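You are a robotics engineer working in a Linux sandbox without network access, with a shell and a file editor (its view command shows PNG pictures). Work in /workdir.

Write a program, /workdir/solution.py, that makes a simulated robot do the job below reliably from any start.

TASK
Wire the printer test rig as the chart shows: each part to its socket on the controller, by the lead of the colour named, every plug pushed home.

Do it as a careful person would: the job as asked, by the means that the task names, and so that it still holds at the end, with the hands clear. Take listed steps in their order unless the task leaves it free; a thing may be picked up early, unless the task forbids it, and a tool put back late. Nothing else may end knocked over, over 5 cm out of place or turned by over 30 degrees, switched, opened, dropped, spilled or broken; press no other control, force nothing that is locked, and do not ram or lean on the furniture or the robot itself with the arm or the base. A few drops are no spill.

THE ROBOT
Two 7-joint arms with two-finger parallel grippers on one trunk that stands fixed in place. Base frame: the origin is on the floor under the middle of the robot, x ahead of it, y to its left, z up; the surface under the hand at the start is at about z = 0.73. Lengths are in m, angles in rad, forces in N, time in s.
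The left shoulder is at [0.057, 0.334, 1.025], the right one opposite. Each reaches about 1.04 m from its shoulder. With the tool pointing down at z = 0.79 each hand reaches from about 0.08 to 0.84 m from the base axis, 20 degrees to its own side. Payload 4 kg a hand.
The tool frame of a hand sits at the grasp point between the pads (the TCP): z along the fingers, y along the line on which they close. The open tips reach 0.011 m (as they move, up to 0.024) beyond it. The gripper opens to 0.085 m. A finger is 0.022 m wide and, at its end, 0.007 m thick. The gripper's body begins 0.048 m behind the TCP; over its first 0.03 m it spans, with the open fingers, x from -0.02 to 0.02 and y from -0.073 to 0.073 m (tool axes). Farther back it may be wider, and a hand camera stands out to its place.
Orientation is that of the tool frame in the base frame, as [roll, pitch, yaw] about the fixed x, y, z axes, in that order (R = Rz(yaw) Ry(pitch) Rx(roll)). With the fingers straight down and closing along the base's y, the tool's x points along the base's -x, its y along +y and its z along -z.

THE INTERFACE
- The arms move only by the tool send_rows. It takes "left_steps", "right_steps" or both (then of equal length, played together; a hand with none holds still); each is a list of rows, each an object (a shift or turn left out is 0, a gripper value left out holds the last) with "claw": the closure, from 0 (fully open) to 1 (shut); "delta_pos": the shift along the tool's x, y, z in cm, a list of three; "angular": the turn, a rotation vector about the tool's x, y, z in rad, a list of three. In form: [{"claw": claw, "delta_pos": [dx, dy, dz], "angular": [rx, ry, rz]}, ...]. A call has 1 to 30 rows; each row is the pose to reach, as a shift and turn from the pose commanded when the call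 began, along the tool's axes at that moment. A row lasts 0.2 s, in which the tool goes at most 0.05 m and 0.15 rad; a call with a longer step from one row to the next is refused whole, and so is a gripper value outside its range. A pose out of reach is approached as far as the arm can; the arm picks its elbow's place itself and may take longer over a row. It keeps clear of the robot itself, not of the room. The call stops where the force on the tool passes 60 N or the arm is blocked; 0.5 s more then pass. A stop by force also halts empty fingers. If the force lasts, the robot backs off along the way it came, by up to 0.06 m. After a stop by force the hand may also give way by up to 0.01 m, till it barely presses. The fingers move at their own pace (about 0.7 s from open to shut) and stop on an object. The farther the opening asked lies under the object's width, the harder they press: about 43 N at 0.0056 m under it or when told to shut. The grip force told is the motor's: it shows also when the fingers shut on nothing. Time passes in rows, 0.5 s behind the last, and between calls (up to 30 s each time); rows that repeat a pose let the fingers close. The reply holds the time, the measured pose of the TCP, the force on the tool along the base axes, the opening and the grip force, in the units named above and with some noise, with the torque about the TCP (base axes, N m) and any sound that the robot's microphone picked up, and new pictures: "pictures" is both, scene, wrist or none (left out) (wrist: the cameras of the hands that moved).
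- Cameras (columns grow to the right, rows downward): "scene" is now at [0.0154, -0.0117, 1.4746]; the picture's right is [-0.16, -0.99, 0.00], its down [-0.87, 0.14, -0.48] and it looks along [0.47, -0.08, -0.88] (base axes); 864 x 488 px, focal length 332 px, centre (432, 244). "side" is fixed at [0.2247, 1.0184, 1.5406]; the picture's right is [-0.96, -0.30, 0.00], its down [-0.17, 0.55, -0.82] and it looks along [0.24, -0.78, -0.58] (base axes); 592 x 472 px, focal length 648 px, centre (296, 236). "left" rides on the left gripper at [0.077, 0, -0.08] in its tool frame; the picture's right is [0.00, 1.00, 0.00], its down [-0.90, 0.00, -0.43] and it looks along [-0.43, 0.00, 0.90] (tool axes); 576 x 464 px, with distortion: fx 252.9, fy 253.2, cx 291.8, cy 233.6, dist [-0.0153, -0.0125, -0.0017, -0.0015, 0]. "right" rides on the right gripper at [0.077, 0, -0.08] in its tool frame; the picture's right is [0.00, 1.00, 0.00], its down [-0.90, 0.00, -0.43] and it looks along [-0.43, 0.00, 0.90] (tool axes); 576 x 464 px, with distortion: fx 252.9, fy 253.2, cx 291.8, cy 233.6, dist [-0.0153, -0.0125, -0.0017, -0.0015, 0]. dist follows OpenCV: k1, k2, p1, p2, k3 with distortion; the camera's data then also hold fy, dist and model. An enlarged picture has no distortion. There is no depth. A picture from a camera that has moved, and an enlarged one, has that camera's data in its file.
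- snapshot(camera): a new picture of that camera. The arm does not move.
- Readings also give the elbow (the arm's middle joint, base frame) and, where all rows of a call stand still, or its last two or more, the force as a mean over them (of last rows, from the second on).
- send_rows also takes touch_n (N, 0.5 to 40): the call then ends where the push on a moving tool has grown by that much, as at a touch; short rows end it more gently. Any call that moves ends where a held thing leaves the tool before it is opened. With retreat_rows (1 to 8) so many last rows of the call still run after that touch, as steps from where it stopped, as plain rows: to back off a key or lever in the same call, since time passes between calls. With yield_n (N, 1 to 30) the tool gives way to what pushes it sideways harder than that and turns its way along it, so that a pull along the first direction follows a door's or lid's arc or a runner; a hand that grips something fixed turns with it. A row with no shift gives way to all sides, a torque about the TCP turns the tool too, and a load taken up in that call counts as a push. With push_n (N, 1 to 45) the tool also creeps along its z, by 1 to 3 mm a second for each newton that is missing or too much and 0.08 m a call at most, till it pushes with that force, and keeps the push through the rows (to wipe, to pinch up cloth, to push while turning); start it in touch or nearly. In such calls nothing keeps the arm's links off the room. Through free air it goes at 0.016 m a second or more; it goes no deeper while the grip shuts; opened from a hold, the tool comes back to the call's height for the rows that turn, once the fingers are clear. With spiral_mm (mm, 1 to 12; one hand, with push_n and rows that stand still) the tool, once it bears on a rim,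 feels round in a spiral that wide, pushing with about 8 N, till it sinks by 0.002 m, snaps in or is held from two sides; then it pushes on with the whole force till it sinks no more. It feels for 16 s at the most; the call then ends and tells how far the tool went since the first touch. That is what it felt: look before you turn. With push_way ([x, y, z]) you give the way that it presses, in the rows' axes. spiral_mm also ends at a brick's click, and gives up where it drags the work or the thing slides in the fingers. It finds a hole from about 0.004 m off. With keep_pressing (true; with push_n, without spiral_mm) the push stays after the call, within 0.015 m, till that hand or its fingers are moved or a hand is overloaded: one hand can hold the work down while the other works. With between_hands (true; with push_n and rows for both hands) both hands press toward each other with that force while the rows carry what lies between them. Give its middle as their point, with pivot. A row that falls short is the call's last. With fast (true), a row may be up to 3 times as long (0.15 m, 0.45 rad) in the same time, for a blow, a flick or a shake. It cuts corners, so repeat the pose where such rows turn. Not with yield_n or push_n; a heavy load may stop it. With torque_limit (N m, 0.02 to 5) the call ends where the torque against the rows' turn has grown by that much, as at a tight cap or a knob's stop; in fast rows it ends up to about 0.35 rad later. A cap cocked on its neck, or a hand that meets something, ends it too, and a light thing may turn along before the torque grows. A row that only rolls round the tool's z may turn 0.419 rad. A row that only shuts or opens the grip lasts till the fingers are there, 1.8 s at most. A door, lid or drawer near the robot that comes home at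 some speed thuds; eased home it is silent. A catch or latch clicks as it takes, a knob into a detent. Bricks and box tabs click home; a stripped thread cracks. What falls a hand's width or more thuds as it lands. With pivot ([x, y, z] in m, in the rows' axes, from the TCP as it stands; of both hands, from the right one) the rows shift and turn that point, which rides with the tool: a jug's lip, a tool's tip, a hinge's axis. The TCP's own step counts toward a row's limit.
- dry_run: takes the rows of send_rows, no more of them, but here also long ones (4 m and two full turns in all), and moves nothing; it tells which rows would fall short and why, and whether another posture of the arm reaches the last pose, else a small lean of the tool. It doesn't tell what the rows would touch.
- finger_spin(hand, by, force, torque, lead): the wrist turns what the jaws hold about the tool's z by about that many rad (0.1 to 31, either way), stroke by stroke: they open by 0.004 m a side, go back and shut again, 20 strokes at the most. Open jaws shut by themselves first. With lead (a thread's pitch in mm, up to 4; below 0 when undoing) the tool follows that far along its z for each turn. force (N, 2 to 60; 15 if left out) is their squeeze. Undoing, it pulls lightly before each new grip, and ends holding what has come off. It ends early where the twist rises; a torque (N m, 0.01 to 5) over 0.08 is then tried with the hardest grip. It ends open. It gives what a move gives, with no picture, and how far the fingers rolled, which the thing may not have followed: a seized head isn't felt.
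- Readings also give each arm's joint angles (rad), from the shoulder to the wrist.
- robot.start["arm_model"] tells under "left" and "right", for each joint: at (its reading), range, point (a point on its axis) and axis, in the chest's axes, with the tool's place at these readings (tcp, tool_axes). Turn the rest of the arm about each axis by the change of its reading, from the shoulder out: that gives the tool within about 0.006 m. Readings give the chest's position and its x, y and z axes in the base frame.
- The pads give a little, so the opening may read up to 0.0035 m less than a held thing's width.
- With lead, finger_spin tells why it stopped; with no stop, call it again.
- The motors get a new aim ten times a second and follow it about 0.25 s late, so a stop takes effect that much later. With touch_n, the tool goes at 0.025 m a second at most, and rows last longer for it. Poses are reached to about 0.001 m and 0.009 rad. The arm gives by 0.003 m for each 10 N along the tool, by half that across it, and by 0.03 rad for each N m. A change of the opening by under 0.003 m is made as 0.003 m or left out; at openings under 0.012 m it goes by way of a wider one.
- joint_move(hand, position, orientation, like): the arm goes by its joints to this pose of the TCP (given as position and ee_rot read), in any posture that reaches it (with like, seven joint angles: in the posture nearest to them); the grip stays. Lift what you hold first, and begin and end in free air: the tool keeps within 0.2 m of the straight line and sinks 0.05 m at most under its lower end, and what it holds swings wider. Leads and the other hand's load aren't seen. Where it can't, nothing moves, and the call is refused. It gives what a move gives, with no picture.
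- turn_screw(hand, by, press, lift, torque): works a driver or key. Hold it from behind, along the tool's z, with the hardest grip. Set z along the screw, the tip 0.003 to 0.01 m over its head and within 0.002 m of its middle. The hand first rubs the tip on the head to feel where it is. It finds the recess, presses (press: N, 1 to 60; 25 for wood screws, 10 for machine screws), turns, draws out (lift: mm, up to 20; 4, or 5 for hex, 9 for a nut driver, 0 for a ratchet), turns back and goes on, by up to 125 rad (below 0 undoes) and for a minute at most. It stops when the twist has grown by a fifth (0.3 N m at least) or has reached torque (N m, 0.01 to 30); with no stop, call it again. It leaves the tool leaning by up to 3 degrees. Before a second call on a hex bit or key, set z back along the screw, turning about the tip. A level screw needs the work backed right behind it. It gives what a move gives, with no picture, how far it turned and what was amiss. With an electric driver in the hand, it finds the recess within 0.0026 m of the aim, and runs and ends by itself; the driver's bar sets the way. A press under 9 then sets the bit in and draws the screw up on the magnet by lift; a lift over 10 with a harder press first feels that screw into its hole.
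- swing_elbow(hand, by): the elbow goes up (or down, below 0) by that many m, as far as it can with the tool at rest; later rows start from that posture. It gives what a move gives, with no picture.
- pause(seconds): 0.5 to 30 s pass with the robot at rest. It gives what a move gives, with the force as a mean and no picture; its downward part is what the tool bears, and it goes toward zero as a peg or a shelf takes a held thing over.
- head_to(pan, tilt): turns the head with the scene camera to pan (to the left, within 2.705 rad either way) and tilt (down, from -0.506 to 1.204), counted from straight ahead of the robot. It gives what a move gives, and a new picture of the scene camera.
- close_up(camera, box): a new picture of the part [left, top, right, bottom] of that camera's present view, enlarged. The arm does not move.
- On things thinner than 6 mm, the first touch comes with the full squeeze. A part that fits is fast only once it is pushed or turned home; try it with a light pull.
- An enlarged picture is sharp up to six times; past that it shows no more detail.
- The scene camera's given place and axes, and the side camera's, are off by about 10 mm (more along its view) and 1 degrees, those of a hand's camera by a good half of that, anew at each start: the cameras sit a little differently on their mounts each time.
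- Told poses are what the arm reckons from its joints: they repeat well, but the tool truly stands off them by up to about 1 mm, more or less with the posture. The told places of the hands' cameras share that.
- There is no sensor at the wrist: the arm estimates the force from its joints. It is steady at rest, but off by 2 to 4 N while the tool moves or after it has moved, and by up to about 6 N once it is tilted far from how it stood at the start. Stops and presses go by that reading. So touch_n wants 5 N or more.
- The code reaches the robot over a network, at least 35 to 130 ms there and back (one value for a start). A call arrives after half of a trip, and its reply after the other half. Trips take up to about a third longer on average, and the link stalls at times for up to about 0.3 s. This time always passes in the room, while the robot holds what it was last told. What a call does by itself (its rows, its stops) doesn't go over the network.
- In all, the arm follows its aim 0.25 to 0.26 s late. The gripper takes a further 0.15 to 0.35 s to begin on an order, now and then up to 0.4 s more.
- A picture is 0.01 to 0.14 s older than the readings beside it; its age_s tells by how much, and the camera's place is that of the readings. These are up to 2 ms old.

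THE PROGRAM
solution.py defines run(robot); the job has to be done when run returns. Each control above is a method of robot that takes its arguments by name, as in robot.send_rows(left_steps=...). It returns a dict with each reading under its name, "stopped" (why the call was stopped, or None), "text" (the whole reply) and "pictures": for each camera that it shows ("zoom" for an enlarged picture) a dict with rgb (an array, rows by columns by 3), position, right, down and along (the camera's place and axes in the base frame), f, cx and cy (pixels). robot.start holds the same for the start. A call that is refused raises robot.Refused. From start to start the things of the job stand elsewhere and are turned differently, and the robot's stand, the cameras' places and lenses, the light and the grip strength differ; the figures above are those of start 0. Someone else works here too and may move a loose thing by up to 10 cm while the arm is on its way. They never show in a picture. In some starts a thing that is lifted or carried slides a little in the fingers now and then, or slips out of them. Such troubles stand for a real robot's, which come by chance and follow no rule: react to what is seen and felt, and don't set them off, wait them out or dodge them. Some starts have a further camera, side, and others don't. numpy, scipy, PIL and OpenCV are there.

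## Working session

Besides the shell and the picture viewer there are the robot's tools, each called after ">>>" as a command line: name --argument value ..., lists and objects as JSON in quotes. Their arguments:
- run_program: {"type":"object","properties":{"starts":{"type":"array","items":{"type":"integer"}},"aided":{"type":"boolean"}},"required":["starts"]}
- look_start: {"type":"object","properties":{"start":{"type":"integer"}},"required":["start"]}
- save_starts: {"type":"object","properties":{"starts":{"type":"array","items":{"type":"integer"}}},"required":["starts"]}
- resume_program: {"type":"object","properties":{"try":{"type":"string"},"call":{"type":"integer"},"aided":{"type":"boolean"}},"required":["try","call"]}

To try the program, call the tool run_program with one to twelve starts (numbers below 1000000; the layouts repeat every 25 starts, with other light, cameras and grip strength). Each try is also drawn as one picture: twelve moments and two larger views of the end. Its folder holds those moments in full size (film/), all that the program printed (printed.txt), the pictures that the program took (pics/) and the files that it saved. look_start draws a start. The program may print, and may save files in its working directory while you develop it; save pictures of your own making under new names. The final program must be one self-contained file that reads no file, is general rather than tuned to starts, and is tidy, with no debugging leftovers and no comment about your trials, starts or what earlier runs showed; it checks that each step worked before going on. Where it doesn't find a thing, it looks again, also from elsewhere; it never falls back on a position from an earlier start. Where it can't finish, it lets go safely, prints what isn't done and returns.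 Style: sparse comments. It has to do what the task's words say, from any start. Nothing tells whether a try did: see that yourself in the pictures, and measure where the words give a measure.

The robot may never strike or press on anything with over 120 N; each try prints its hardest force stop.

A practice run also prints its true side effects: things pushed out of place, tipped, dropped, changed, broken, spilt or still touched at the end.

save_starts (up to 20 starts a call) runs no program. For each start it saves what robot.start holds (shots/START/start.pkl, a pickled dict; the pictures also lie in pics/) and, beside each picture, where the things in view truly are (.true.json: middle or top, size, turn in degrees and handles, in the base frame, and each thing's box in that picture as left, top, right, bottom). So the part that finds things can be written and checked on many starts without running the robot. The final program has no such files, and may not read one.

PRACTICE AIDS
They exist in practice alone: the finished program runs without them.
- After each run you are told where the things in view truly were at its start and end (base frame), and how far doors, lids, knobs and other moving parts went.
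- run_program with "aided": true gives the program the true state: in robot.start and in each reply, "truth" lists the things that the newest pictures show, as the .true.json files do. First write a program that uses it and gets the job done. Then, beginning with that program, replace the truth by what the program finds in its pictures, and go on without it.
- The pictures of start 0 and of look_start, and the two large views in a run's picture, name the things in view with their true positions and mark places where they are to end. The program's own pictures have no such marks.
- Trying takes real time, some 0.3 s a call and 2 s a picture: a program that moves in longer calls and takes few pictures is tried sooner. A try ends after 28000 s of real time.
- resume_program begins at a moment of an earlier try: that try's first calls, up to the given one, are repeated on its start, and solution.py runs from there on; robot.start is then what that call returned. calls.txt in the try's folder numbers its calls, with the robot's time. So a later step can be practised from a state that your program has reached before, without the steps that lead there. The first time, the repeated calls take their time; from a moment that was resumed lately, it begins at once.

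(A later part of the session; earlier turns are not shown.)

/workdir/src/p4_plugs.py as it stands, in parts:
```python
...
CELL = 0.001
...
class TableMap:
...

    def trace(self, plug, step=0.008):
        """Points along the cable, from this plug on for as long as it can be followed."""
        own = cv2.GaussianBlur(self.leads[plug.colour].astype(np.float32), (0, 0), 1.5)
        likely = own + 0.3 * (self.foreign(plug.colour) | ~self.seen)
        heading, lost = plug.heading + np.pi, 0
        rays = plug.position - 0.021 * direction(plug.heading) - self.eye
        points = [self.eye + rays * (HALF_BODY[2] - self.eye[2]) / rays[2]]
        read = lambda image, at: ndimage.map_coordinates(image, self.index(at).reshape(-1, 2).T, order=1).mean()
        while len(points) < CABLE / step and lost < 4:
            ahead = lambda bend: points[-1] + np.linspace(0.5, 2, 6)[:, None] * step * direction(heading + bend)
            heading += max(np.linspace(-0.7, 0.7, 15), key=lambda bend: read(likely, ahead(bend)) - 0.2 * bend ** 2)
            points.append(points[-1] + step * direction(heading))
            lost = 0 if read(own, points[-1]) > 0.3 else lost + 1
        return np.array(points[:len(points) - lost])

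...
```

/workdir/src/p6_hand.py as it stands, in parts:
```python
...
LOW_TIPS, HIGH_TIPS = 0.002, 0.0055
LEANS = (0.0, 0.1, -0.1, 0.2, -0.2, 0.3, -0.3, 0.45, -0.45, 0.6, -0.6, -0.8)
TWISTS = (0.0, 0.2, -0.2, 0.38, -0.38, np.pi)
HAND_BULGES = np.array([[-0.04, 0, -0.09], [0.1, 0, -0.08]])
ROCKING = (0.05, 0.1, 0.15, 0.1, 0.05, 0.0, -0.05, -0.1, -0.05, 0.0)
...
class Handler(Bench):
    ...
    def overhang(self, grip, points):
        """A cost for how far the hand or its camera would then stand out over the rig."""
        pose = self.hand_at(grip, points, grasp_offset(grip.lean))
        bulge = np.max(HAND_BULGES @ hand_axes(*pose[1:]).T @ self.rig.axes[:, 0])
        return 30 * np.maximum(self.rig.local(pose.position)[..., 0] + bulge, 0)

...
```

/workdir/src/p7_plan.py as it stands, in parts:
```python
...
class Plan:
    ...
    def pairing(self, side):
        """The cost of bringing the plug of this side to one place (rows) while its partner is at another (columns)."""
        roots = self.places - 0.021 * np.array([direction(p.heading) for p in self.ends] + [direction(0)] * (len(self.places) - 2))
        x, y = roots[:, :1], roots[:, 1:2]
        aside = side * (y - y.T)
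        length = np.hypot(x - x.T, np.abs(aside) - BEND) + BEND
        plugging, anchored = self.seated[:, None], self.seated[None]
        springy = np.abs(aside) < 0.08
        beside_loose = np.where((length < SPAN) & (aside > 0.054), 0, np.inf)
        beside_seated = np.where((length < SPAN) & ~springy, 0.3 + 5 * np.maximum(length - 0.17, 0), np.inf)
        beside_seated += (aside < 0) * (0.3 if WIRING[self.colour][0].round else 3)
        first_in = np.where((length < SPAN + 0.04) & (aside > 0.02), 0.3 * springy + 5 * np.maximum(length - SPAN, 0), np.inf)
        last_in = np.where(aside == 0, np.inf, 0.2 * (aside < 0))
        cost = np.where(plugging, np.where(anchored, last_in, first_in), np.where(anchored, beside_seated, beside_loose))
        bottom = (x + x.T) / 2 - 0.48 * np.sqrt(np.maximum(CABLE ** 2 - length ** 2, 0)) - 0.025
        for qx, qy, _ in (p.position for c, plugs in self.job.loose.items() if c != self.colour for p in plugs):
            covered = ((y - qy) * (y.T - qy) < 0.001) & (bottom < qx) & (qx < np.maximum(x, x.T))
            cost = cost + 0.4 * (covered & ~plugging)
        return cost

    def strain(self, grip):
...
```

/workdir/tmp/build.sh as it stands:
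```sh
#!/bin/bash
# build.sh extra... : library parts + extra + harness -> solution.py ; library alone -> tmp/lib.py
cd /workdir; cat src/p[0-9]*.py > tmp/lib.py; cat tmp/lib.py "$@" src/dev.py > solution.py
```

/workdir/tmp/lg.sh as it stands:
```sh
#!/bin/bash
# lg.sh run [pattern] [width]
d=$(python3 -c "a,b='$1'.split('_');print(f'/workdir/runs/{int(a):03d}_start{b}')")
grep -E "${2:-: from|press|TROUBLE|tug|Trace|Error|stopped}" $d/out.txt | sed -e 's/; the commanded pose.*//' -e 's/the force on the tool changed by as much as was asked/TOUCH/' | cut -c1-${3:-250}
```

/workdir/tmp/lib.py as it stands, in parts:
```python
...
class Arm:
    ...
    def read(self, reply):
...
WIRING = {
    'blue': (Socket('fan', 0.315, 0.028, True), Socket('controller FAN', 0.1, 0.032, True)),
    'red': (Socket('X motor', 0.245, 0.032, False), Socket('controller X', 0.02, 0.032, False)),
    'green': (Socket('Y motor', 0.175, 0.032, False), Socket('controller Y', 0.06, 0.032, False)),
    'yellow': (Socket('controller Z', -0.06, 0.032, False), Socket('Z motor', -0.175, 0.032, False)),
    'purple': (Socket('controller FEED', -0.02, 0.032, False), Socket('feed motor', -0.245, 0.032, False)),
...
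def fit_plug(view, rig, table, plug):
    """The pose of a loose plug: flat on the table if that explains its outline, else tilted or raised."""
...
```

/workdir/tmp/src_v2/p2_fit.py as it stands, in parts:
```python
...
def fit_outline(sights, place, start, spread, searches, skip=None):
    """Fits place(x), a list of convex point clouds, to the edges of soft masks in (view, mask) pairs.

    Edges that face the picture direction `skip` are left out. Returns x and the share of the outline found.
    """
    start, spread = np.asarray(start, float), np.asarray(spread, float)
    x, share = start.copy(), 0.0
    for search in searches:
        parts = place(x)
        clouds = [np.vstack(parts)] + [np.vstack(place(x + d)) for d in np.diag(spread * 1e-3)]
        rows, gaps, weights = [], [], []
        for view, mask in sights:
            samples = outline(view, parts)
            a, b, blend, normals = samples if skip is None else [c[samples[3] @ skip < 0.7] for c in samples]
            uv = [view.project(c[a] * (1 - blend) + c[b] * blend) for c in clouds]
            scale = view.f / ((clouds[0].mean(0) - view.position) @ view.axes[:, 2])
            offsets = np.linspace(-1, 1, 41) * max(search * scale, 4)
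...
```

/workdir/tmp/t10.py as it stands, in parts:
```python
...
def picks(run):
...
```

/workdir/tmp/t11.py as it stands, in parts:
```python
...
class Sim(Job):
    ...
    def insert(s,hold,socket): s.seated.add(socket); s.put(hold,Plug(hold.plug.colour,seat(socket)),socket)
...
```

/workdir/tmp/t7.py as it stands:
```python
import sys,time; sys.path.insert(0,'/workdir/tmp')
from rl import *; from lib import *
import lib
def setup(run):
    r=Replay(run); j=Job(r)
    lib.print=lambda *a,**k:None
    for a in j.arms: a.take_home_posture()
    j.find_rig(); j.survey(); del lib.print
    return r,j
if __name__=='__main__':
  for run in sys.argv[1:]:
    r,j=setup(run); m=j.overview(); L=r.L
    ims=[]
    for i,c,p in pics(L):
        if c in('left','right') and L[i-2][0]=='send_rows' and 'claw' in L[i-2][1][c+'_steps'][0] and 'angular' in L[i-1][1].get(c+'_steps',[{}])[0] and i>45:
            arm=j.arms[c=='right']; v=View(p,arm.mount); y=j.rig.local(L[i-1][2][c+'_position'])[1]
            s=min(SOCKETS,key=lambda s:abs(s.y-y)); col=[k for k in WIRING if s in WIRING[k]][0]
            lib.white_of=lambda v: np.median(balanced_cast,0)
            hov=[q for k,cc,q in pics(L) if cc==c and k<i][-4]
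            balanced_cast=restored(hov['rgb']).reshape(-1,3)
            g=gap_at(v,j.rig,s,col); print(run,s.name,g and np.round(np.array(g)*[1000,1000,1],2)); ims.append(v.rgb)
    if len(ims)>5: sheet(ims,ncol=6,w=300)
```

```bash
cd /workdir && python3 - <<'E'
def sub(path, pairs):
    s=open(path).read()
    for a,b in pairs:
        assert s.count(a)==1,(path,a,s.count(a))
        s=s.replace(a,b)
    open(path,'w').write(s)
sub('src/p6_hand.py',[("0.3, -0.3, 0.45, -0.45, 0.6, -0.6, -0.8)","0.3, -0.3, 0.4, -0.45, 0.5, -0.6, -0.8)"),("[[-0.04, 0, -0.09], [0.1, 0, -0.08]]","[[-0.045, 0, -0.135], [0.1, 0, -0.08]]"),("return 30 * np.maximum","return 60 * np.maximum")])
sub('src/p7_plan.py',[("0.3 + 5 * np.maximum(length - 0.17, 0), np.inf)","1.3 + 5 * np.maximum(length - 0.17, 0), np.inf)"),("(0.3 if WIRING[self.colour][0].round else 3)","(0.7 if WIRING[self.colour][0].round else 3)")])
E
tmp/build.sh; (python3 tmp/t11.py 2 3 9 > tmp/o1.txt 2>&1 &  python3 tmp/t11.py 1 8 4 10 > tmp/o2.txt 2>&1; wait); cat tmp/o1.txt tmp/o2.txt
```

```text
2 -3.1 17 7s oR-0.2>(190,180) oR-0.2>(190,240) rL-0.1>cX rR-0.1>Xm gR0>Ym gR0>cY bL-0.1>cFAN bL0>(90,-30) bR-0.2>fan pL0>cFEED pL0>feedm yL0>Zm yL0>cZ oR-0.45>(130,0) oR-0.2>(70,60) oL-0.1>cHEAT oL0.1>heater
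3 3.1 19 7s oR-0.1>(170,285) oR-0.2>(190,225) rR0>Xm rL-0.2>cX bL-0.1>cFAN bL-0.1>(90,-30) bR-0.2>fan pL-0.2>(90,-255) pL0>feedm pL-0.2>cFEED yL0>Zm yL0>cZ oR-0.3>(150,45) oR-0.2>(150,105) oL-0.2>cHEAT oL-0.3>(90,-285) oL0.1>heater gR0>Ym gR0>cY
9 -3.1 21 8s oR-0.45>(210,165) oR-0.1>(150,405) rR-0.2>Xm rL-0.2>cX oR-0.45>(250,225) gR-0.2>Ym gR-0.1>cY bL-0.1>cFAN bL-0.1>(90,-30) bR-0.2>fan pL0>cFEED pL0>feedm yL0>Zm yL0>cZ oR-0.45>(150,15) oR-0.45>(210,90) oL-0.3>(210,-150) oR-0.45>(130,-30) oL-0.3>(90,-270) oL-0.2>cHEAT oL0.1>heater
1 -3.2 21 8s oR-0.2>(190,195) oR-0.1>(130,435) rR-0.2>Xm rR-0.2>cX oR-0.3>(210,255) gR-0.1>Ym gR0>cY bL-0.1>cFAN bL-0.1>(90,-30) bR-0.2>fan pL0>cFEED pL0>feedm yL-0.2>cZ yL-0.1>Zm oR-0.45>(150,30) oR-0.45>(210,105) oL-0.45>(210,-135) oR-0.45>(130,0) oL-0.2>cHEAT oL-0.3>(90,-285) oL0.1>heater
8 -0.0 17 7s oL0>(190,225) oL0>(190,165) rL0>Xm rR0.1>cX pR0>(150,-210) bR0.2>cFAN bL0.4>fan pR0.1>cFEED pR0>feedm yR0>Zm yR0>cZ oR0>(210,-15) oL0>(170,60) oR0>cHEAT oR0.1>heater gL0.1>Ym gL0.2>cY
4 -0.0 19 8s bL0>(150,-15) oL0>(210,315) oL0>(190,210) rL0.1>cX rL0>Xm gL0>Ym gL0>cY bL0>cFAN bL0>fan pR0>feedm pL0.1>cFEED yR0>Zm yR0.1>cZ oL0>(210,135) oL0>(210,195) oL0>(210,-45) oL0>(190,15) oR0.1>cHEAT oR0.1>heater
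10 -3.1 23 8s oR0>(70,420) oR-0.1>(90,360) rR-0.2>Xm rR-0.3>(90,150) rR-0.1>cX gR-0.2>Ym gR-0.2>cY bL-0.1>cFAN bR-0.45>(110,285) bR-0.1>fan pL0>cFEED pL0>feedm yL-0.2>Zm yL-0.1>cZ oR-0.3>(170,210) oR-0.2>(170,270) oR-0.45>(150,30) oR-0.6>(210,90) oL-0.45>(210,-150) oR-0.6>(130,0) oL-0.2>cHEAT oL-0.3>(90,-285) oL0.1>heater
```

```bash
cd /workdir && python3 - <<'E'
def sub(path, pairs):
    s=open(path).read()
    for a,b in pairs:
        assert s.count(a)==1,(path,a,s.count(a))
        s=s.replace(a,b)
    open(path,'w').write(s)
sub('src/p7_plan.py',[("""        for qx, qy, _ in (p.position for c, plugs in self.job.loose.items() if c != self.colour for p in plugs):
            covered = ((y - qy) * (y.T - qy) < 0.001) & (bottom < qx) & (qx < np.maximum(x, x.T))
            cost = cost + 0.4 * (covered & ~plugging)
        return cost
""","""        covered = self.job.map.count([c for c in self.job.loose if c != self.colour], (bottom, np.maximum(x, x.T) + 0.02),
                                     (np.minimum(y, y.T) - 0.01, np.maximum(y, y.T) + 0.01))
        return cost + ~plugging * covered / 900
""")])
sub('src/p4_plugs.py',[("""    def trace(self""",'''    def count(self, colours, xs, ys):
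        """How many cells of these leads lie in boxes, given as arrays of their lower and upper bounds."""
        total = cv2.integral(sum((self.leads[c] for c in colours), 0 * self.seen).astype(np.uint8))
        (x0, x1), (y0, y1) = (np.clip((np.array(bounds) - self.cells[0, 0, n]) / CELL, 0, self.seen.shape[n]).astype(int)
                              for n, bounds in enumerate((xs, ys)))
        return total[x1, y1] - total[x0, y1] - total[x1, y0] + total[x0, y0]

    def trace(self''')])
E
tmp/build.sh; (python3 tmp/t11.py 2 3 9 0 > tmp/o1.txt 2>&1 &  python3 tmp/t11.py 1 8 4 5 10 > tmp/o2.txt 2>&1; wait); cat tmp/o1.txt tmp/o2.txt
```

```text
2 -3.1 17 7s oR-0.2>(190,180) oR-0.2>(190,240) rL-0.1>cX rR-0.1>Xm gR0>Ym gR0>cY bL-0.1>cFAN bL0>(90,-30) bR-0.2>fan pL0>cFEED pL0>feedm yL0>Zm yL0>cZ oR-0.45>(130,0) oR-0.2>(70,60) oL-0.1>cHEAT oL0.1>heater
3 3.1 19 8s oR-0.1>(170,285) oR-0.2>(190,225) rR0>Xm rL-0.2>cX bL-0.1>cFAN bL-0.1>(90,-30) bR-0.2>fan pL-0.2>(90,-255) pL0>feedm pL-0.2>cFEED yL0>Zm yL0>cZ oR-0.3>(150,45) oR-0.2>(150,105) oL-0.2>cHEAT oL-0.3>(90,-285) oL0.1>heater gR0>Ym gR0>cY
9 -3.1 18 7s oR-0.3>(190,210) oR-0.45>(210,150) rR-0.2>Xm rL-0.2>cX gR-0.2>Ym gR-0.1>cY bL-0.1>cFAN bL-0.1>(90,-30) bR-0.2>fan pL0>cFEED pL0>feedm yL0>Zm yL0>cZ oR-0.45>(130,-30) oR-0.3>(130,30) oL-0.2>cHEAT oL-0.3>(90,-285) oL0.1>heater
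0 0.0 16 7s oL0>(190,225) oL0>(210,165) rL0>Xm rL0.1>cX gL0>Ym gL0.1>cY bL0.1>cFAN bL0.2>fan pR0.2>cFEED pR0>feedm yR0>Zm yR0.1>cZ oL0>(210,-15) oL0>(190,45) oR0.1>cHEAT oR0.1>heater
1 -3.2 20 8s oR-0.2>(190,195) oR-0.2>(210,270) rR-0.2>Xm rR-0.2>cX gR-0.1>Ym gR0>cY bL-0.1>cFAN bL-0.1>(90,-30) bR-0.2>fan pL0>cFEED pL0>feedm yL-0.2>cZ yL-0.1>Zm oR-0.45>(150,30) oR-0.45>(210,105) oL-0.45>(210,-135) oR-0.45>(130,0) oL-0.2>cHEAT oL-0.3>(90,-285) oL0.1>heater
8 -0.0 17 8s oL0>(190,225) oL0>(190,165) rL0>Xm rR0.1>cX pR0>(170,-210) bR0.2>cFAN bL0.4>fan pR0>feedm pR0.1>cFEED yR0>Zm yR0>cZ oR0>(210,-15) oL0>(170,60) oR0>cHEAT oR0.1>heater gL0.1>Ym gL0.2>cY
4 -0.0 17 8s bL0>(150,-15) oL0>(190,255) oL0>(190,195) rL0.1>cX rL0>Xm gL0>Ym gL0>cY bL0>cFAN bL0>fan pR0>feedm pL0.1>cFEED yR0>Zm yR0.1>cZ oL0>(210,15) oL0>(210,75) oR0.1>cHEAT oR0.1>heater
5 0.0 17 8s oL0>(190,240) oL0>(190,165) rL0>Xm rR0.1>cX pR0>(150,-210) bL0.1>cFAN bL0.4>fan pR0>cFEED pR0>feedm yR0>Zm yR0>cZ oL0>(190,0) oL0>(170,60) oR0>cHEAT oR0.1>heater gL0>Ym gL0.1>cY
10 -3.1 23 9s oR0>(70,420) oR-0.1>(90,360) rR-0.2>Xm rR-0.3>(90,135) rR-0.1>cX gR-0.2>Ym gR-0.2>cY bL-0.1>cFAN bR-0.45>(110,285) bR-0.1>fan pL0>cFEED pL0>feedm yL-0.2>Zm yL-0.1>cZ oR-0.3>(170,210) oR-0.2>(170,270) oR-0.45>(150,30) oR-0.6>(210,90) oL-0.45>(210,-150) oR-0.6>(130,0) oL-0.2>cHEAT oL-0.3>(90,-285) oL0.1>heater
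```

>>> run_program --starts '[1,8,9,10]'

```text
start 1: the program ran to its end; ended at 66 s after 44 calls; force stops 0; side effects: none; picture: runs/016_start1/film.png
truly, at the start (base frame, m): blue test lead middle [0.813, 0.081, 0.733]; blue lead plug middle [0.708, 0.076, 0.737], turned 72.0 degrees; blue lead plug middle [0.732, 0.148, 0.737], turned 72.0 degrees; red test lead middle [0.805, 0.012, 0.735]; red lead plug middle [0.747, -0.078, 0.737], turned 126.0 degrees; red lead plug middle [0.702, -0.017, 0.737], turned 126.0 degrees; green test lead middle [0.807, -0.346, 0.733]; green lead plug middle [0.704, -0.316, 0.737], turned 53.0 degrees; green lead plug middle [0.749, -0.255, 0.737], turned 53.0 degrees; yellow test lead middle [0.865, 0.31, 0.733]; yellow lead plug middle [0.782, 0.244, 0.737], turned 107.0 degrees; yellow lead plug middle [0.759, 0.317, 0.737], turned 107.0 degrees; purple test lead middle [0.784, 0.277, 0.74]; purple lead plug middle [0.693, 0.222, 0.737], turned 99.0 degrees; purple lead plug middle [0.681, 0.297, 0.737], turned 99.0 degrees; orange test lead middle [0.779, -0.188, 0.733]
truly, at the end (base frame, m): blue test lead middle [0.813, 0.081, 0.733]; blue lead plug middle [0.708, 0.076, 0.737], turned 72.0 degrees; blue lead plug middle [0.732, 0.148, 0.737], turned 72.0 degrees; red test lead middle [0.805, 0.012, 0.735]; red lead plug middle [0.747, -0.078, 0.737], turned 126.0 degrees; red lead plug middle [0.702, -0.017, 0.737], turned 126.0 degrees; green test lead middle [0.807, -0.346, 0.733]; green lead plug middle [0.704, -0.316, 0.737], turned 53.0 degrees; green lead plug middle [0.749, -0.255, 0.737], turned 53.0 degrees; yellow test lead middle [0.865, 0.31, 0.733]; yellow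 lead plug middle [0.782, 0.244, 0.737], turned 107.0 degrees; yellow lead plug middle [0.759, 0.317, 0.737], turned 107.0 degrees; purple test lead middle [0.784, 0.277, 0.74]; purple lead plug middle [0.693, 0.222, 0.737], turned 99.0 degrees; purple lead plug middle [0.681, 0.297, 0.737], turned 99.0 degrees; orange test lead middle [0.779, -0.188, 0.733]
solution.py:275: RuntimeWarning: invalid value encountered in divide
  x += spread * np.linalg.solve(scaled @ rows + np.eye(len(x)), scaled @ gaps - (x - start) / spread)
ValueError: arange: cannot compute length

start 8: the program ran to its end; ended at 54 s after 44 calls; force stops 0; side effects: none; picture: runs/016_start8/film.png
truly, at the start (base frame, m): blue test lead middle [0.525, -0.141, 0.733]; blue lead plug middle [0.627, -0.114, 0.737], turned -96.0 degrees; blue lead plug middle [0.619, -0.19, 0.737], turned -96.0 degrees; red test lead middle [0.495, -0.017, 0.733]; red lead plug middle [0.599, 0.008, 0.737], turned -97.0 degrees; red lead plug middle [0.589, -0.067, 0.737], turned -97.0 degrees; green test lead middle [0.436, 0.297, 0.733]; green lead plug middle [0.542, 0.31, 0.737], turned -103.0 degrees; green lead plug middle [0.524, 0.237, 0.737], turned -103.0 degrees; yellow test lead middle [0.413, -0.366, 0.733]; yellow lead plug middle [0.52, -0.363, 0.737], turned -109.0 degrees; yellow lead plug middle [0.495, -0.435, 0.737], turned -109.0 degrees; purple test lead middle [0.44, -0.189, 0.734]; purple lead plug middle [0.538, -0.147, 0.737], turned -88.0 degrees; purple lead plug middle [0.541, -0.223, 0.737], turned -88.0 degrees; orange test lead middle [0.51, 0.082, 0.733]
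truly, at the end (base frame, m): blue test lead middle [0.525, -0.141, 0.733]; blue lead plug middle [0.627, -0.114, 0.737], turned -96.0 degrees; blue lead plug middle [0.619, -0.19, 0.737], turned -96.0 degrees; red test lead middle [0.495, -0.017, 0.733]; red lead plug middle [0.599, 0.008, 0.737], turned -97.0 degrees; red lead plug middle [0.589, -0.067, 0.737], turned -97.0 degrees; green test lead middle [0.436, 0.297, 0.733]; green lead plug middle [0.542, 0.31, 0.737], turned -103.0 degrees; green lead plug middle [0.524, 0.237, 0.737], turned -103.0 degrees; yellow test lead middle [0.413, -0.366, 0.733]; yellow lead plug middle [0.52, -0.363, 0.737], turned -109.0 degrees; yellow lead plug middle [0.495, -0.435, 0.737], turned -109.0 degrees; purple test lead middle [0.44, -0.189, 0.734]; purple lead plug middle [0.538, -0.147, 0.737], turned -88.0 degrees; purple lead plug middle [0.541, -0.223, 0.737], turned -88.0 degrees; orange test lead middle [0.51, 0.082, 0.733]
solution.py:275: RuntimeWarning: invalid value encountered in divide
  x += spread * np.linalg.solve(scaled @ rows + np.eye(len(x)), scaled @ gaps - (x - start) / spread)
ValueError: arange: cannot compute length

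start 9: the program ran to its end; ended at 52 s after 44 calls; force stops 0; side effects: none; picture: runs/016_start9/film.png
truly, at the start (base frame, m): blue test lead middle [0.803, 0.085, 0.733]; blue lead plug middle [0.702, 0.058, 0.737], turned 84.0 degrees; blue lead plug middle [0.71, 0.134, 0.737], turned 84.0 degrees; red test lead middle [0.833, -0.017, 0.733]; red lead plug middle [0.74, -0.069, 0.737], turned 98.0 degrees; red lead plug middle [0.729, 0.006, 0.737], turned 98.0 degrees; green test lead middle [0.87, -0.275, 0.733]; green lead plug middle [0.771, -0.314, 0.737], turned 91.0 degrees; green lead plug middle [0.77, -0.238, 0.737], turned 91.0 degrees; yellow test lead middle [0.824, 0.367, 0.733]; yellow lead plug middle [0.731, 0.33, 0.737], turned 90.0 degrees; yellow lead plug middle [0.717, 0.392, 0.737], turned 91.0 degrees; purple test lead middle [0.814, 0.262, 0.733]; purple lead plug middle [0.731, 0.193, 0.737], turned 110.0 degrees; purple lead plug middle [0.709, 0.264, 0.737], turned 110.0 degrees; orange test lead middle [0.816, -0.168, 0.733]
truly, at the end (base frame, m): blue test lead middle [0.803, 0.085, 0.733]; blue lead plug middle [0.702, 0.058, 0.737], turned 84.0 degrees; blue lead plug middle [0.71, 0.134, 0.737], turned 84.0 degrees; red test lead middle [0.833, -0.017, 0.733]; red lead plug middle [0.74, -0.069, 0.737], turned 98.0 degrees; red lead plug middle [0.729, 0.006, 0.737], turned 98.0 degrees; green test lead middle [0.87, -0.275, 0.733]; green lead plug middle [0.771, -0.314, 0.737], turned 91.0 degrees; green lead plug middle [0.77, -0.238, 0.737], turned 91.0 degrees; yellow test lead middle [0.824, 0.367, 0.733]; yellow lead plug middle [0.731, 0.33, 0.737], turned 90.0 degrees; yellow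 lead plug middle [0.717, 0.392, 0.737], turned 91.0 degrees; purple test lead middle [0.814, 0.262, 0.733]; purple lead plug middle [0.731, 0.193, 0.737], turned 110.0 degrees; purple lead plug middle [0.709, 0.264, 0.737], turned 110.0 degrees; orange test lead middle [0.816, -0.168, 0.733]
solution.py:275: RuntimeWarning: invalid value encountered in divide
  x += spread * np.linalg.solve(scaled @ rows + np.eye(len(x)), scaled @ gaps - (x - start) / spread)
ValueError: arange: cannot compute length

start 10: the program ran to its end; ended at 56 s after 44 calls; force stops 0; side effects: none; picture: runs/016_start10/film.png
truly, at the start (base frame, m): blue test lead middle [0.794, 0.127, 0.733]; blue lead plug middle [0.698, 0.086, 0.737], turned 92.0 degrees; blue lead plug middle [0.695, 0.162, 0.737], turned 92.0 degrees; red test lead middle [0.817, -0.08, 0.733]; red lead plug middle [0.71, -0.087, 0.737], turned 73.0 degrees; red lead plug middle [0.732, -0.014, 0.737], turned 73.0 degrees; green test lead middle [0.859, -0.241, 0.733]; green lead plug middle [0.781, -0.314, 0.737], turned 113.0 degrees; green lead plug middle [0.752, -0.244, 0.737], turned 113.0 degrees; yellow test lead middle [0.844, 0.408, 0.733]; yellow lead plug middle [0.755, 0.348, 0.737], turned 103.0 degrees; yellow lead plug middle [0.738, 0.422, 0.737], turned 103.0 degrees; purple test lead middle [0.804, 0.221, 0.733]; purple lead plug middle [0.698, 0.209, 0.737], turned 75.0 degrees; purple lead plug middle [0.718, 0.283, 0.737], turned 75.0 degrees; orange test lead middle [0.785, -0.181, 0.733]
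truly, at the end (base frame, m): blue test lead middle [0.794, 0.127, 0.733]; blue lead plug middle [0.698, 0.086, 0.737], turned 92.0 degrees; blue lead plug middle [0.695, 0.162, 0.737], turned 92.0 degrees; red test lead middle [0.817, -0.08, 0.733]; red lead plug middle [0.71, -0.087, 0.737], turned 73.0 degrees; red lead plug middle [0.732, -0.014, 0.737], turned 73.0 degrees; green test lead middle [0.859, -0.241, 0.733]; green lead plug middle [0.781, -0.314, 0.737], turned 113.0 degrees; green lead plug middle [0.752, -0.244, 0.737], turned 113.0 degrees; yellow test lead middle [0.844, 0.408, 0.733]; yellow lead plug middle [0.755, 0.348, 0.737], turned 103.0 degrees; yellow lead plug middle [0.738, 0.422, 0.737], turned 103.0 degrees; purple test lead middle [0.804, 0.221, 0.733]; purple lead plug middle [0.698, 0.209, 0.737], turned 75.0 degrees; purple lead plug middle [0.718, 0.283, 0.737], turned 75.0 degrees; orange test lead middle [0.785, -0.181, 0.733]
solution.py:275: RuntimeWarning: invalid value encountered in divide
  x += spread * np.linalg.solve(scaled @ rows + np.eye(len(x)), scaled @ gaps - (x - start) / spread)
ValueError: arange: cannot compute length
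```

```bash
cd /workdir && python3 - <<'E'
def sub(path, pairs):
    s=open(path).read()
    for a,b in pairs:
        assert s.count(a)==1,(path,a,s.count(a))
        s=s.replace(a,b)
    open(path,'w').write(s)
sub('src/p2_fit.py',[("    x, share = start.copy(), 0.0\n    for search in searches:\n","    moved, share = np.zeros(len(start)), 0.0\n    for search in searches:\n        x = start + spread * moved\n"),
("        x += spread * np.linalg.solve(scaled @ rows + np.eye(len(x)), scaled @ gaps - (x - start) / spread)\n    return x, share","        moved += np.linalg.solve(scaled @ rows + np.eye(len(x)), scaled @ gaps - moved)\n    return start + spread * moved, share")])
E
tmp/build.sh; cat > tmp/t12.py <<'E'
import sys; sys.path.insert(0,'/workdir/tmp')
from t10 import *
for run in sys.argv[1:]:
    for j,i,plug,v0,v1,table,near in picks(run):
        t=time.time(); plug=plug._replace(pitch=0.0,roll=0.0); a=fit_plug(v0,j.rig,table,plug); b=fit_plug(v1,j.rig,table,a)
        f=lambda p:f'{(p.position*1000).round(1)} h {p.heading:.2f} p {p.pitch:5.2f} r {p.roll:5.2f} s {p.score:.2f}'
        if min(a.score,b.score)<0.9 or a.pitch or b.pitch: print(run,i,f(a),'|',f(b),f'{time.time()-t:.1f}')
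E
python3 tmp/t12.py 15_9 15_1 15_8 14_5
```

```text
15_9 46 [-103.7  221.9    8.6] h -0.14 p  0.09 r -0.10 s 0.91 | [-103.7  222.3    7. ] h -0.14 p  0.00 r  0.00 s 0.91 0.2
15_9 64 [-119.3  146.3   13.4] h 0.18 p  0.01 r -0.07 s 0.90 | [-119.2  147.1    7. ] h 0.19 p  0.00 r  0.00 s 0.91 0.2
15_9 82 [-121.5   23.7    8.1] h 0.14 p -0.04 r -0.09 s 0.92 | [-121.1   24.1    7. ] h 0.15 p  0.00 r  0.00 s 0.93 0.2
15_9 121 [-120.7  108.9    7.9] h 0.78 p -0.04 r -0.08 s 0.89 | [-120.4  109.2    7. ] h 0.79 p  0.00 r  0.00 s 0.94 0.2
15_9 139 [-86.3 215.6   9.1] h 0.79 p -0.14 r -0.09 s 0.88 | [-85.7 216.2   7. ] h 0.81 p  0.00 r  0.00 s 0.93 0.2
15_9 174 [-161.4  267.8    7. ] h 0.01 p  0.00 r  0.00 s 0.89 | [-161.7  268.     7. ] h 0.01 p  0.00 r  0.00 s 0.94 0.2
15_9 208 [-145.2  338.9    7. ] h 1.15 p  0.00 r  0.00 s 0.85 | [-145.3  338.5    7. ] h 1.15 p  0.00 r  0.00 s 0.94 0.2
15_9 241 [-91.7 -28.    7. ] h -0.11 p  0.00 r  0.00 s 0.89 | [-91.9 -27.9   7. ] h -0.11 p  0.00 r  0.00 s 0.94 0.2
15_9 278 [-94.8 -93.4   7.4] h -0.96 p -0.00 r -0.06 s 0.92 | [-94.6 -93.8   7. ] h -0.96 p  0.00 r  0.00 s 0.94 0.2
15_9 296 [-99.5  10.6  12.2] h -0.32 p -0.00 r  0.15 s 0.92 | [-99.3  10.4   7. ] h -0.33 p  0.00 r  0.00 s 0.89 0.3
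15_9 316 [-182.8   75.6   10.9] h -0.59 p  0.30 r  0.16 s 0.92 | [-183.5   75.7   10.8] h -0.59 p  0.35 r  0.08 s 0.95 0.3
15_9 334 [-204.6   77.5   11.9] h -0.63 p  0.32 r  0.33 s 0.93 | [-205.    77.6   11.9] h -0.63 p  0.34 r  0.29 s 0.95 0.2
15_9 352 [-188.7   78.4   12.1] h -0.36 p  0.33 r  0.35 s 0.92 | [-189.    78.5   12.4] h -0.35 p  0.41 r  0.29 s 0.95 0.3
15_9 370 [-213.2   61.    12.9] h -0.70 p  0.48 r  0.27 s 0.86 | [-212.9   61.5   12.3] h -0.69 p  0.45 r  0.20 s 0.90 0.3
15_9 386 [-213.6   61.    13. ] h -0.70 p  0.49 r  0.30 s 0.86 | [-213.1   61.6   12.3] h -0.69 p  0.45 r  0.20 s 0.90 0.2
15_9 397 [-213.3   61.    13. ] h -0.70 p  0.49 r  0.29 s 0.85 | [-213.1   61.3   12.4] h -0.69 p  0.46 r  0.20 s 0.90 0.3
15_1 46 [-69.  248.5   9. ] h -0.06 p  0.13 r  0.11 s 0.77 | [-69.  248.7   7. ] h -0.06 p  0.00 r  0.00 s 0.93 0.2
15_1 128 [-136.2  107.9    7. ] h 0.78 p  0.00 r  0.00 s 0.89 | [-136.7  107.6    7. ] h 0.78 p  0.00 r  0.00 s 0.95 0.2
15_1 146 [-93.8 217.8   7. ] h 0.82 p  0.00 r  0.00 s 0.87 | [-93.9 218.4   7. ] h 0.83 p  0.00 r  0.00 s 0.95 0.2
15_1 201 [-98.5 -45.9   8.2] h -0.32 p -0.04 r -0.11 s 0.92 | [-98.8 -45.4   7. ] h -0.31 p  0.00 r  0.00 s 0.94 0.2
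15_1 238 [-114.4 -106.4    8. ] h -1.13 p  0.03 r  0.10 s 0.91 | [-114.6 -106.4    7. ] h -1.13 p  0.00 r  0.00 s 0.94 0.2
15_1 256 [-118.7  -10.8    9.8] h -0.68 p  0.19 r -0.12 s 0.93 | [-118.7  -11.     7. ] h -0.67 p  0.00 r  0.00 s 0.91 0.2
15_1 274 [-133.    23.5    9.9] h -0.49 p  0.23 r  0.09 s 0.92 | [-133.5   23.7   10.1] h -0.50 p  0.29 r  0.04 s 0.95 0.3
15_1 292 [-135.3   69.7   10.6] h -0.08 p  0.25 r  0.18 s 0.93 | [-135.7   69.8   10.5] h -0.08 p  0.24 r  0.17 s 0.95 0.3
15_1 310 [-154.8  101.6   11. ] h 0.14 p  0.21 r  0.32 s 0.94 | [-155.3  101.7   10.9] h 0.14 p  0.25 r  0.24 s 0.95 0.3
15_1 328 [-118.   225.5   12.3] h 1.29 p  0.20 r  1.16 s 0.80 | [-118.6  225.7   13.3] h 1.25 p  0.33 r  1.19 s 0.85 0.3
15_1 336 [-119.4  224.2   16.2] h 1.29 p  0.20 r  1.16 s 0.77 | [-118.4  226.    13.2] h 1.25 p  0.32 r  1.18 s 0.85 0.3
15_8 46 [-76.  162.6   8.4] h 0.37 p -0.08 r -0.09 s 0.91 | [-75.9 162.6   7. ] h 0.38 p  0.00 r  0.00 s 0.94 0.2
15_8 64 [-118.8  232.7   12.2] h -0.15 p  0.10 r  0.02 s 0.93 | [-116.7  232.8    7. ] h -0.15 p  0.00 r  0.00 s 0.94 0.2
15_8 82 [-102.4   13.2    7. ] h -0.13 p  0.00 r  0.00 s 0.88 | [-102.5   13.     7. ] h -0.13 p  0.00 r  0.00 s 0.95 0.2
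15_8 168 [-63.5 -34.1   7. ] h -0.11 p  0.00 r  0.00 s 0.90 | [-63.5 -34.1   7. ] h -0.11 p  0.00 r  0.00 s 0.95 0.2
15_8 199 [-130.3  -17.3    8.6] h 0.41 p  0.15 r -0.01 s 0.89 | [-129.6  -17.     7. ] h 0.42 p  0.00 r  0.00 s 0.95 0.2
15_8 218 [ -70.2 -105.9    7. ] h -0.82 p  0.00 r  0.00 s 0.85 | [ -70.2 -106.3    7. ] h -0.82 p  0.00 r  0.00 s 0.95 0.2
15_8 249 [-161.7 -160.2    7. ] h 0.21 p  0.00 r  0.00 s 0.89 | [-162.1 -160.4    7. ] h 0.21 p  0.00 r  0.00 s 0.95 0.2
15_8 303 [-40.8  39.7  30.9] h 0.89 p -0.04 r -0.61 s 0.90 | [-41.5  37.6  33.4] h 0.88 p -0.09 r -0.65 s 0.95 0.3
15_8 316 [-41.   39.3  31.6] h 0.89 p -0.04 r -0.64 s 0.89 | [-41.4  37.8  33.6] h 0.88 p -0.09 r -0.66 s 0.95 0.3
14_5 46 [-88.3 165.8  12.6] h 0.39 p -0.05 r -0.09 s 0.88 | [-86.3 167.    7. ] h 0.39 p  0.00 r  0.00 s 0.93 0.2
14_5 64 [-123.1  236.2    7.6] h -0.05 p -0.01 r -0.07 s 0.92 | [-123.3  236.3    7. ] h -0.04 p  0.00 r  0.00 s 0.94 0.2
14_5 82 [-82.8  31.    7. ] h -0.06 p  0.00 r  0.00 s 0.87 | [-82.9  31.1   7. ] h -0.06 p  0.00 r  0.00 s 0.94 0.2
14_5 114 [-55.6  93.    7. ] h 0.04 p  0.00 r  0.00 s 0.87 | [-55.1  92.7   7. ] h 0.04 p  0.00 r  0.00 s 0.94 0.2
14_5 149 [-80.3  -9.8   7. ] h 0.19 p  0.00 r  0.00 s 0.87 | [-80.6  -9.8   7. ] h 0.19 p  0.00 r  0.00 s 0.95 0.2
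14_5 184 [-64.3 -80.5  12.4] h -0.53 p  0.08 r  0.01 s 0.89 | [-61.2 -82.2   7. ] h -0.54 p  0.00 r  0.00 s 0.95 0.2
14_5 215 [-145.1  128.6    7. ] h 0.96 p  0.00 r  0.00 s 0.79 | [-144.8  128.9    7. ] h 0.95 p  0.00 r  0.00 s 0.82 0.3
14_5 249 [-135.2 -130.6    8. ] h -0.93 p -0.05 r -0.07 s 0.92 | [-135.1 -130.7    7. ] h -0.92 p  0.00 r  0.00 s 0.95 0.2
14_5 280 [-110.1 -299.9   15.2] h 0.51 p -0.11 r -0.09 s 0.88 | [-107.2 -297.3    7. ] h 0.53 p  0.00 r  0.00 s 0.92 0.2
14_5 312 [ -68.  -338.3   16.2] h -0.73 p -0.10 r  0.13 s 0.89 | [ -65.2 -341.1    7. ] h -0.74 p  0.00 r  0.00 s 0.92 0.2
14_5 345 [-168.2  160.2    7.9] h -0.10 p -0.02 r -0.10 s 0.91 | [-168.3  160.2    7. ] h -0.09 p  0.00 r  0.00 s 0.93 0.2
14_5 363 [-166.1  207.8   14.2] h 1.07 p -0.14 r -0.09 s 0.86 | [-165.1  211.     7. ] h 1.08 p  0.00 r  0.00 s 0.93 0.2
14_5 381 [-143.8  -16.6   13.6] h 0.33 p -0.06 r -0.07 s 0.88 | [-141.4  -14.9    7. ] h 0.33 p  0.00 r  0.00 s 0.92 0.2
14_5 415 [-160.2   35.9   12.7] h 1.17 p -0.11 r -0.07 s 0.87 | [-159.6   38.2    7. ] h 1.18 p  0.00 r  0.00 s 0.92 0.2
14_5 481 [-74.3 376.4   7. ] h 0.89 p  0.00 r  0.00 s 0.84 | [-74.1 377.    7. ] h 0.90 p  0.00 r  0.00 s 0.94 0.2
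```

>>> run_program --starts '[1,8,9]'

```text
start 1: the program ran to its end; ended at 1052 s after 663 calls; force stops 0; side effects: none; picture: runs/017_start1/film.png
truly, at the start (base frame, m): blue test lead middle [0.813, 0.081, 0.733]; blue lead plug middle [0.708, 0.076, 0.737], turned 72.0 degrees; blue lead plug middle [0.732, 0.148, 0.737], turned 72.0 degrees; red test lead middle [0.805, 0.012, 0.735]; red lead plug middle [0.747, -0.078, 0.737], turned 126.0 degrees; red lead plug middle [0.702, -0.017, 0.737], turned 126.0 degrees; green test lead middle [0.807, -0.346, 0.733]; green lead plug middle [0.704, -0.316, 0.737], turned 53.0 degrees; green lead plug middle [0.749, -0.255, 0.737], turned 53.0 degrees; yellow test lead middle [0.865, 0.31, 0.733]; yellow lead plug middle [0.782, 0.244, 0.737], turned 107.0 degrees; yellow lead plug middle [0.759, 0.317, 0.737], turned 107.0 degrees; purple test lead middle [0.784, 0.277, 0.74]; purple lead plug middle [0.693, 0.222, 0.737], turned 99.0 degrees; purple lead plug middle [0.681, 0.297, 0.737], turned 99.0 degrees; orange test lead middle [0.779, -0.188, 0.733]
truly, at the end (base frame, m): blue test lead middle [0.699, -0.171, 0.762]; blue lead plug middle [0.623, -0.071, 0.762], turned 87.0 degrees; blue lead plug middle [0.623, -0.284, 0.758], turned 93.0 degrees; red test lead middle [0.702, -0.104, 0.746]; red lead plug middle [0.621, -0.215, 0.762], turned 90.0 degrees; red lead plug middle [0.621, 0.01, 0.762], turned 89.0 degrees; green test lead middle [0.705, -0.085, 0.749]; green lead plug middle [0.621, -0.03, 0.762], turned 89.0 degrees; green lead plug middle [0.621, -0.145, 0.762], turned 91.0 degrees; yellow test lead middle [0.718, 0.149, 0.745]; yellow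 lead plug middle [0.621, 0.09, 0.762], turned 90.0 degrees; yellow lead plug middle [0.621, 0.205, 0.762], turned 90.0 degrees; purple test lead middle [0.699, 0.171, 0.747]; purple lead plug middle [0.621, 0.05, 0.762], turned 90.0 degrees; purple lead plug middle [0.621, 0.275, 0.762], turned 89.0 degrees; orange test lead middle [0.745, 0.007, 0.733]
seated 10 troubles 6 moves 24

start 8: the program ran to its end; ended at 964 s after 630 calls; force stops 0; side effects: none; picture: runs/017_start8/film.png
truly, at the start (base frame, m): blue test lead middle [0.525, -0.141, 0.733]; blue lead plug middle [0.627, -0.114, 0.737], turned -96.0 degrees; blue lead plug middle [0.619, -0.19, 0.737], turned -96.0 degrees; red test lead middle [0.495, -0.017, 0.733]; red lead plug middle [0.599, 0.008, 0.737], turned -97.0 degrees; red lead plug middle [0.589, -0.067, 0.737], turned -97.0 degrees; green test lead middle [0.436, 0.297, 0.733]; green lead plug middle [0.542, 0.31, 0.737], turned -103.0 degrees; green lead plug middle [0.524, 0.237, 0.737], turned -103.0 degrees; yellow test lead middle [0.413, -0.366, 0.733]; yellow lead plug middle [0.52, -0.363, 0.737], turned -109.0 degrees; yellow lead plug middle [0.495, -0.435, 0.737], turned -109.0 degrees; purple test lead middle [0.44, -0.189, 0.734]; purple lead plug middle [0.538, -0.147, 0.737], turned -88.0 degrees; purple lead plug middle [0.541, -0.223, 0.737], turned -88.0 degrees; orange test lead middle [0.51, 0.082, 0.733]
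truly, at the end (base frame, m): blue test lead middle [0.602, 0.127, 0.755]; blue lead plug middle [0.677, 0.02, 0.762], turned -91.0 degrees; blue lead plug middle [0.678, 0.235, 0.758], turned -90.0 degrees; red test lead middle [0.598, 0.054, 0.745]; red lead plug middle [0.679, 0.165, 0.762], turned -90.0 degrees; red lead plug middle [0.679, -0.06, 0.762], turned -90.0 degrees; green test lead middle [0.594, 0.034, 0.749]; green lead plug middle [0.679, -0.02, 0.762], turned -90.0 degrees; green lead plug middle [0.679, 0.095, 0.762], turned -90.0 degrees; yellow test lead middle [0.597, -0.198, 0.748]; yellow lead plug middle [0.679, -0.255, 0.762], turned -91.0 degrees; yellow lead plug middle [0.679, -0.14, 0.762], turned -90.0 degrees; purple test lead middle [0.598, -0.213, 0.744]; purple lead plug middle [0.678, -0.101, 0.762], turned -87.0 degrees; purple lead plug middle [0.679, -0.325, 0.762], turned -91.0 degrees; orange test lead middle [0.601, -0.288, 0.755]
seated 12 troubles 1 moves 18

start 9: the program ran to its end; ended at 1167 s after 773 calls; force stops 0; side effects: none; picture: runs/017_start9/film.png
truly, at the start (base frame, m): blue test lead middle [0.803, 0.085, 0.733]; blue lead plug middle [0.702, 0.058, 0.737], turned 84.0 degrees; blue lead plug middle [0.71, 0.134, 0.737], turned 84.0 degrees; red test lead middle [0.833, -0.017, 0.733]; red lead plug middle [0.74, -0.069, 0.737], turned 98.0 degrees; red lead plug middle [0.729, 0.006, 0.737], turned 98.0 degrees; green test lead middle [0.87, -0.275, 0.733]; green lead plug middle [0.771, -0.314, 0.737], turned 91.0 degrees; green lead plug middle [0.77, -0.238, 0.737], turned 91.0 degrees; yellow test lead middle [0.824, 0.367, 0.733]; yellow lead plug middle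 [0.731, 0.33, 0.737], turned 90.0 degrees; yellow lead plug middle [0.717, 0.392, 0.737], turned 91.0 degrees; purple test lead middle [0.814, 0.262, 0.733]; purple lead plug middle [0.731, 0.193, 0.737], turned 110.0 degrees; purple lead plug middle [0.709, 0.264, 0.737], turned 110.0 degrees; orange test lead middle [0.816, -0.168, 0.733]
truly, at the end (base frame, m): blue test lead middle [0.698, -0.177, 0.754]; blue lead plug middle [0.622, -0.07, 0.762], turned 89.0 degrees; blue lead plug middle [0.622, -0.285, 0.758], turned 91.0 degrees; red test lead middle [0.702, -0.103, 0.745]; red lead plug middle [0.621, -0.215, 0.762], turned 91.0 degrees; red lead plug middle [0.621, 0.01, 0.762], turned 89.0 degrees; green test lead middle [0.706, -0.084, 0.749]; green lead plug middle [0.621, -0.03, 0.761], turned 90.0 degrees; green lead plug middle [0.621, -0.145, 0.762], turned 90.0 degrees; yellow test lead middle [0.703, 0.149, 0.748]; yellow lead plug middle [0.621, 0.205, 0.762], turned 90.0 degrees; yellow lead plug middle [0.621, 0.09, 0.762], turned 91.0 degrees; purple test lead middle [0.701, 0.162, 0.744]; purple lead plug middle [0.621, 0.05, 0.762], turned 91.0 degrees; purple lead plug middle [0.621, 0.275, 0.762], turned 89.0 degrees; orange test lead middle [0.699, 0.241, 0.758]
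seated 12 troubles 0 moves 24
```

```bash
cd /workdir; tmp/lg.sh 17_1 ': from|TROUBLE|tug|short|reach|Trace' 170; echo; tmp/lg.sh 17_8 'TROUBLE|tug|short|reach|press False|gap' 170;echo; tmp/lg.sh 17_9 ': from|TROUBLE|tug|short|reach|press False' 170
```

```text
orange: from [-0.07   0.247] to [-0.19  0.24] cost 3.57 call 42 order rgbpyo
orange: from [-0.109  0.174] to [-0.19  0.18] cost 1.48 call 62 order rgbpyo
red: from [-0.139  0.107] to X motor cost 2.60 call 82 order rgbpyo
red: from [-0.084  0.06 ] to controller X cost 1.30 call 118 order rgbpyo
green: from [-0.142  0.286] to Y motor cost 2.48 call 154 order gbpyo
green: from [-0.083  0.331] to controller Y cost 1.26 call 190 order gbpyo
blue: from [-0.098 -0.045] to controller FAN cost 3.90 call 232 order bpyo
blue: from [-0.116 -0.106] to [-0.09 -0.03] cost 4.24 call 272 order bpyo
blue: from [-0.087 -0.031] to [-0.11  0.  ] cost 4.47 call 292 order bpyo
blue: from [-0.104 -0.002] to fan cost 2.11 call 312 order bpyo
purple: from [-0.086 -0.191] to controller FEED cost 2.16 call 347 order pyo
purple: from [-0.083 -0.219] to feed motor cost 1.06 call 386 order pyo
yellow: from [-0.174 -0.213] to controller Z cost 2.65 call 420 order yo
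yellow: from [-0.134 -0.266] to Z motor cost 1.22 call 453 order yo
orange: from [-0.189  0.179] to [-0.13   0.015] cost 11.65 call 490 order o
TROUBLE the orange plug is not where it was seen call 492
orange: from [-0.189  0.179] to [-0.13   0.015] cost 11.65 call 496 order o
TROUBLE the orange plug was not gripped call 508
orange: from [-0.19   0.195] to [-0.13   0.015] cost 11.62 call 512 order o
  tug [-0.245  0.247  0.007] 0.03 0.055 0.0023 [0.0002 0.0008 0.    ]
orange: from [-0.168  0.184] to [-0.11  0.  ] cost 11.68 call 525 order o
orange: from [-0.142  0.212] to [-0.15  0.06] cost 8.82 call 545 order o
  tug [-0.185  0.022  0.007] -0.3 0.13 0.0028 [ 0.0004  0.     -0.0002]
orange: from [-0.138  0.205] to [-0.13   0.015] cost 7.48 call 562 order o
TROUBLE the orange lead was held up on the way call 580
orange: from [-0.137  0.209] to [-0.13  0.03] cost 7.53 call 584 order o
  tug [-0.182  0.022  0.007] -0.61 0.13 0.0023 [ 0.0003 -0.0004  0.0001]
orange: from [-0.034 -0.166] to controller HEAT cost 3.89 call 605 order o
TROUBLE the left arm stopped: out of reach call 611
orange: from [-0.034 -0.165] to controller HEAT cost 3.89 call 621 order o
TROUBLE the left arm stopped: out of reach call 627
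orange: from [-0.034 -0.165] to controller HEAT cost 3.89 call 637 order o
  tug [-0.116 -0.039  0.007] 2.08 0.055 0.0028 [-0.0006 -0.0001 -0.0001]
orange: from [-0.049 -0.111] to controller HEAT cost 3.99 call 651 order o
TROUBLE the fingers met something beside the orange plug call 660

  gap X motor -0.5 -0.1 0.93
  gap controller X -0.7 0.2 0.94
TROUBLE the purple plug slipped out of the fingers call 165
  gap controller FAN 0.4 -0.0 0.93
  gap fan -1.6 -0.1 0.83
  gap controller FEED 0.7 0.1 0.93
  gap feed motor 0.4 0.1 0.93
  gap Z motor -0.2 -0.0 0.87
  gap controller Z -0.3 0.1 0.85
  gap controller HEAT -0.3 -0.1 0.85
  gap heater 0.3 -0.1 0.80
  gap Y motor -0.5 -0.2 0.93
  gap controller Y -0.7 -0.4 0.90
  gap heater 0.2 -0.2 0.79
  gap feed motor 0.3 0.3 0.92
  gap Z motor -0.2 0.5 0.85
  gap controller HEAT -0.3 -0.6 0.84
  gap controller Z -0.4 -0.1 0.83
  gap controller FEED 0.3 -1.2 0.83
  gap controller X -0.7 0.3 0.92
  gap controller Y -0.8 -0.3 0.90
  gap controller FAN -0.2 0.5 0.93
  gap Y motor -0.6 -0.3 0.93
  gap X motor -0.3 -0.2 0.93
  gap fan -1.3 0.1 0.90

orange: from [-0.116  0.147] to [-0.21  0.15] cost 3.06 call 42 order rgbpyo
orange: from [-0.129  0.217] to [-0.19  0.21] cost 1.73 call 62 order rgbpyo
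red: from [-0.133  0.099] to X motor cost 2.84 call 82 order rbpyog
red: from [-0.108  0.042] to controller X cost 1.46 call 119 order rbpyog
green: from [-0.163  0.268] to [-0.17   0.285] cost 1.29 call 157 order bpyog
blue: from [-0.094 -0.028] to controller FAN cost 3.92 call 177 order bpyog
blue: from [-0.095 -0.094] to [-0.09 -0.03] cost 4.19 call 217 order bpyog
blue: from [-0.086 -0.032] to [-0.11  0.  ] cost 4.47 call 237 order bpyog
blue: from [-0.102 -0.009] to [-0.09 -0.03] cost 4.58 call 257 order bpyog
blue: from [-0.089 -0.032] to [-0.11  0.  ] cost 4.77 call 277 order bpyog
blue: from [-0.102 -0.008] to [-0.09 -0.03] cost 4.88 call 297 order bpyog
blue: from [-0.089 -0.032] to [-0.11  0.  ] cost 5.07 call 317 order bpyog
blue: from [-0.101 -0.006] to fan cost 2.07 call 337 order bpyog
purple: from [-0.123 -0.162] to controller FEED cost 2.23 call 373 order pyog
purple: from [-0.093 -0.218] to feed motor cost 1.06 call 407 order pyog
yellow: from [-0.125 -0.299] to Z motor cost 2.42 call 447 order yog
yellow: from [-0.101 -0.345] to controller Z cost 1.26 call 483 order yog
orange: from [-0.195  0.135] to [-0.15 -0.03] cost 9.98 call 520 order og
orange: from [-0.185  0.184] to [-0.15   0.045] cost 8.52 call 540 order og
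orange: from [-0.152 -0.028] to controller HEAT cost 4.25 call 560 order og
orange: from [-0.131  0.046] to [-0.09  -0.285] cost 7.83 call 592 order og
orange: from [-0.094 -0.283] to heater cost 1.24 call 613 order og
green: from [-0.17   0.284] to Y motor cost 2.72 call 646 order g
green: from [-0.147  0.339] to controller Y cost 1.51 call 681 order g
```

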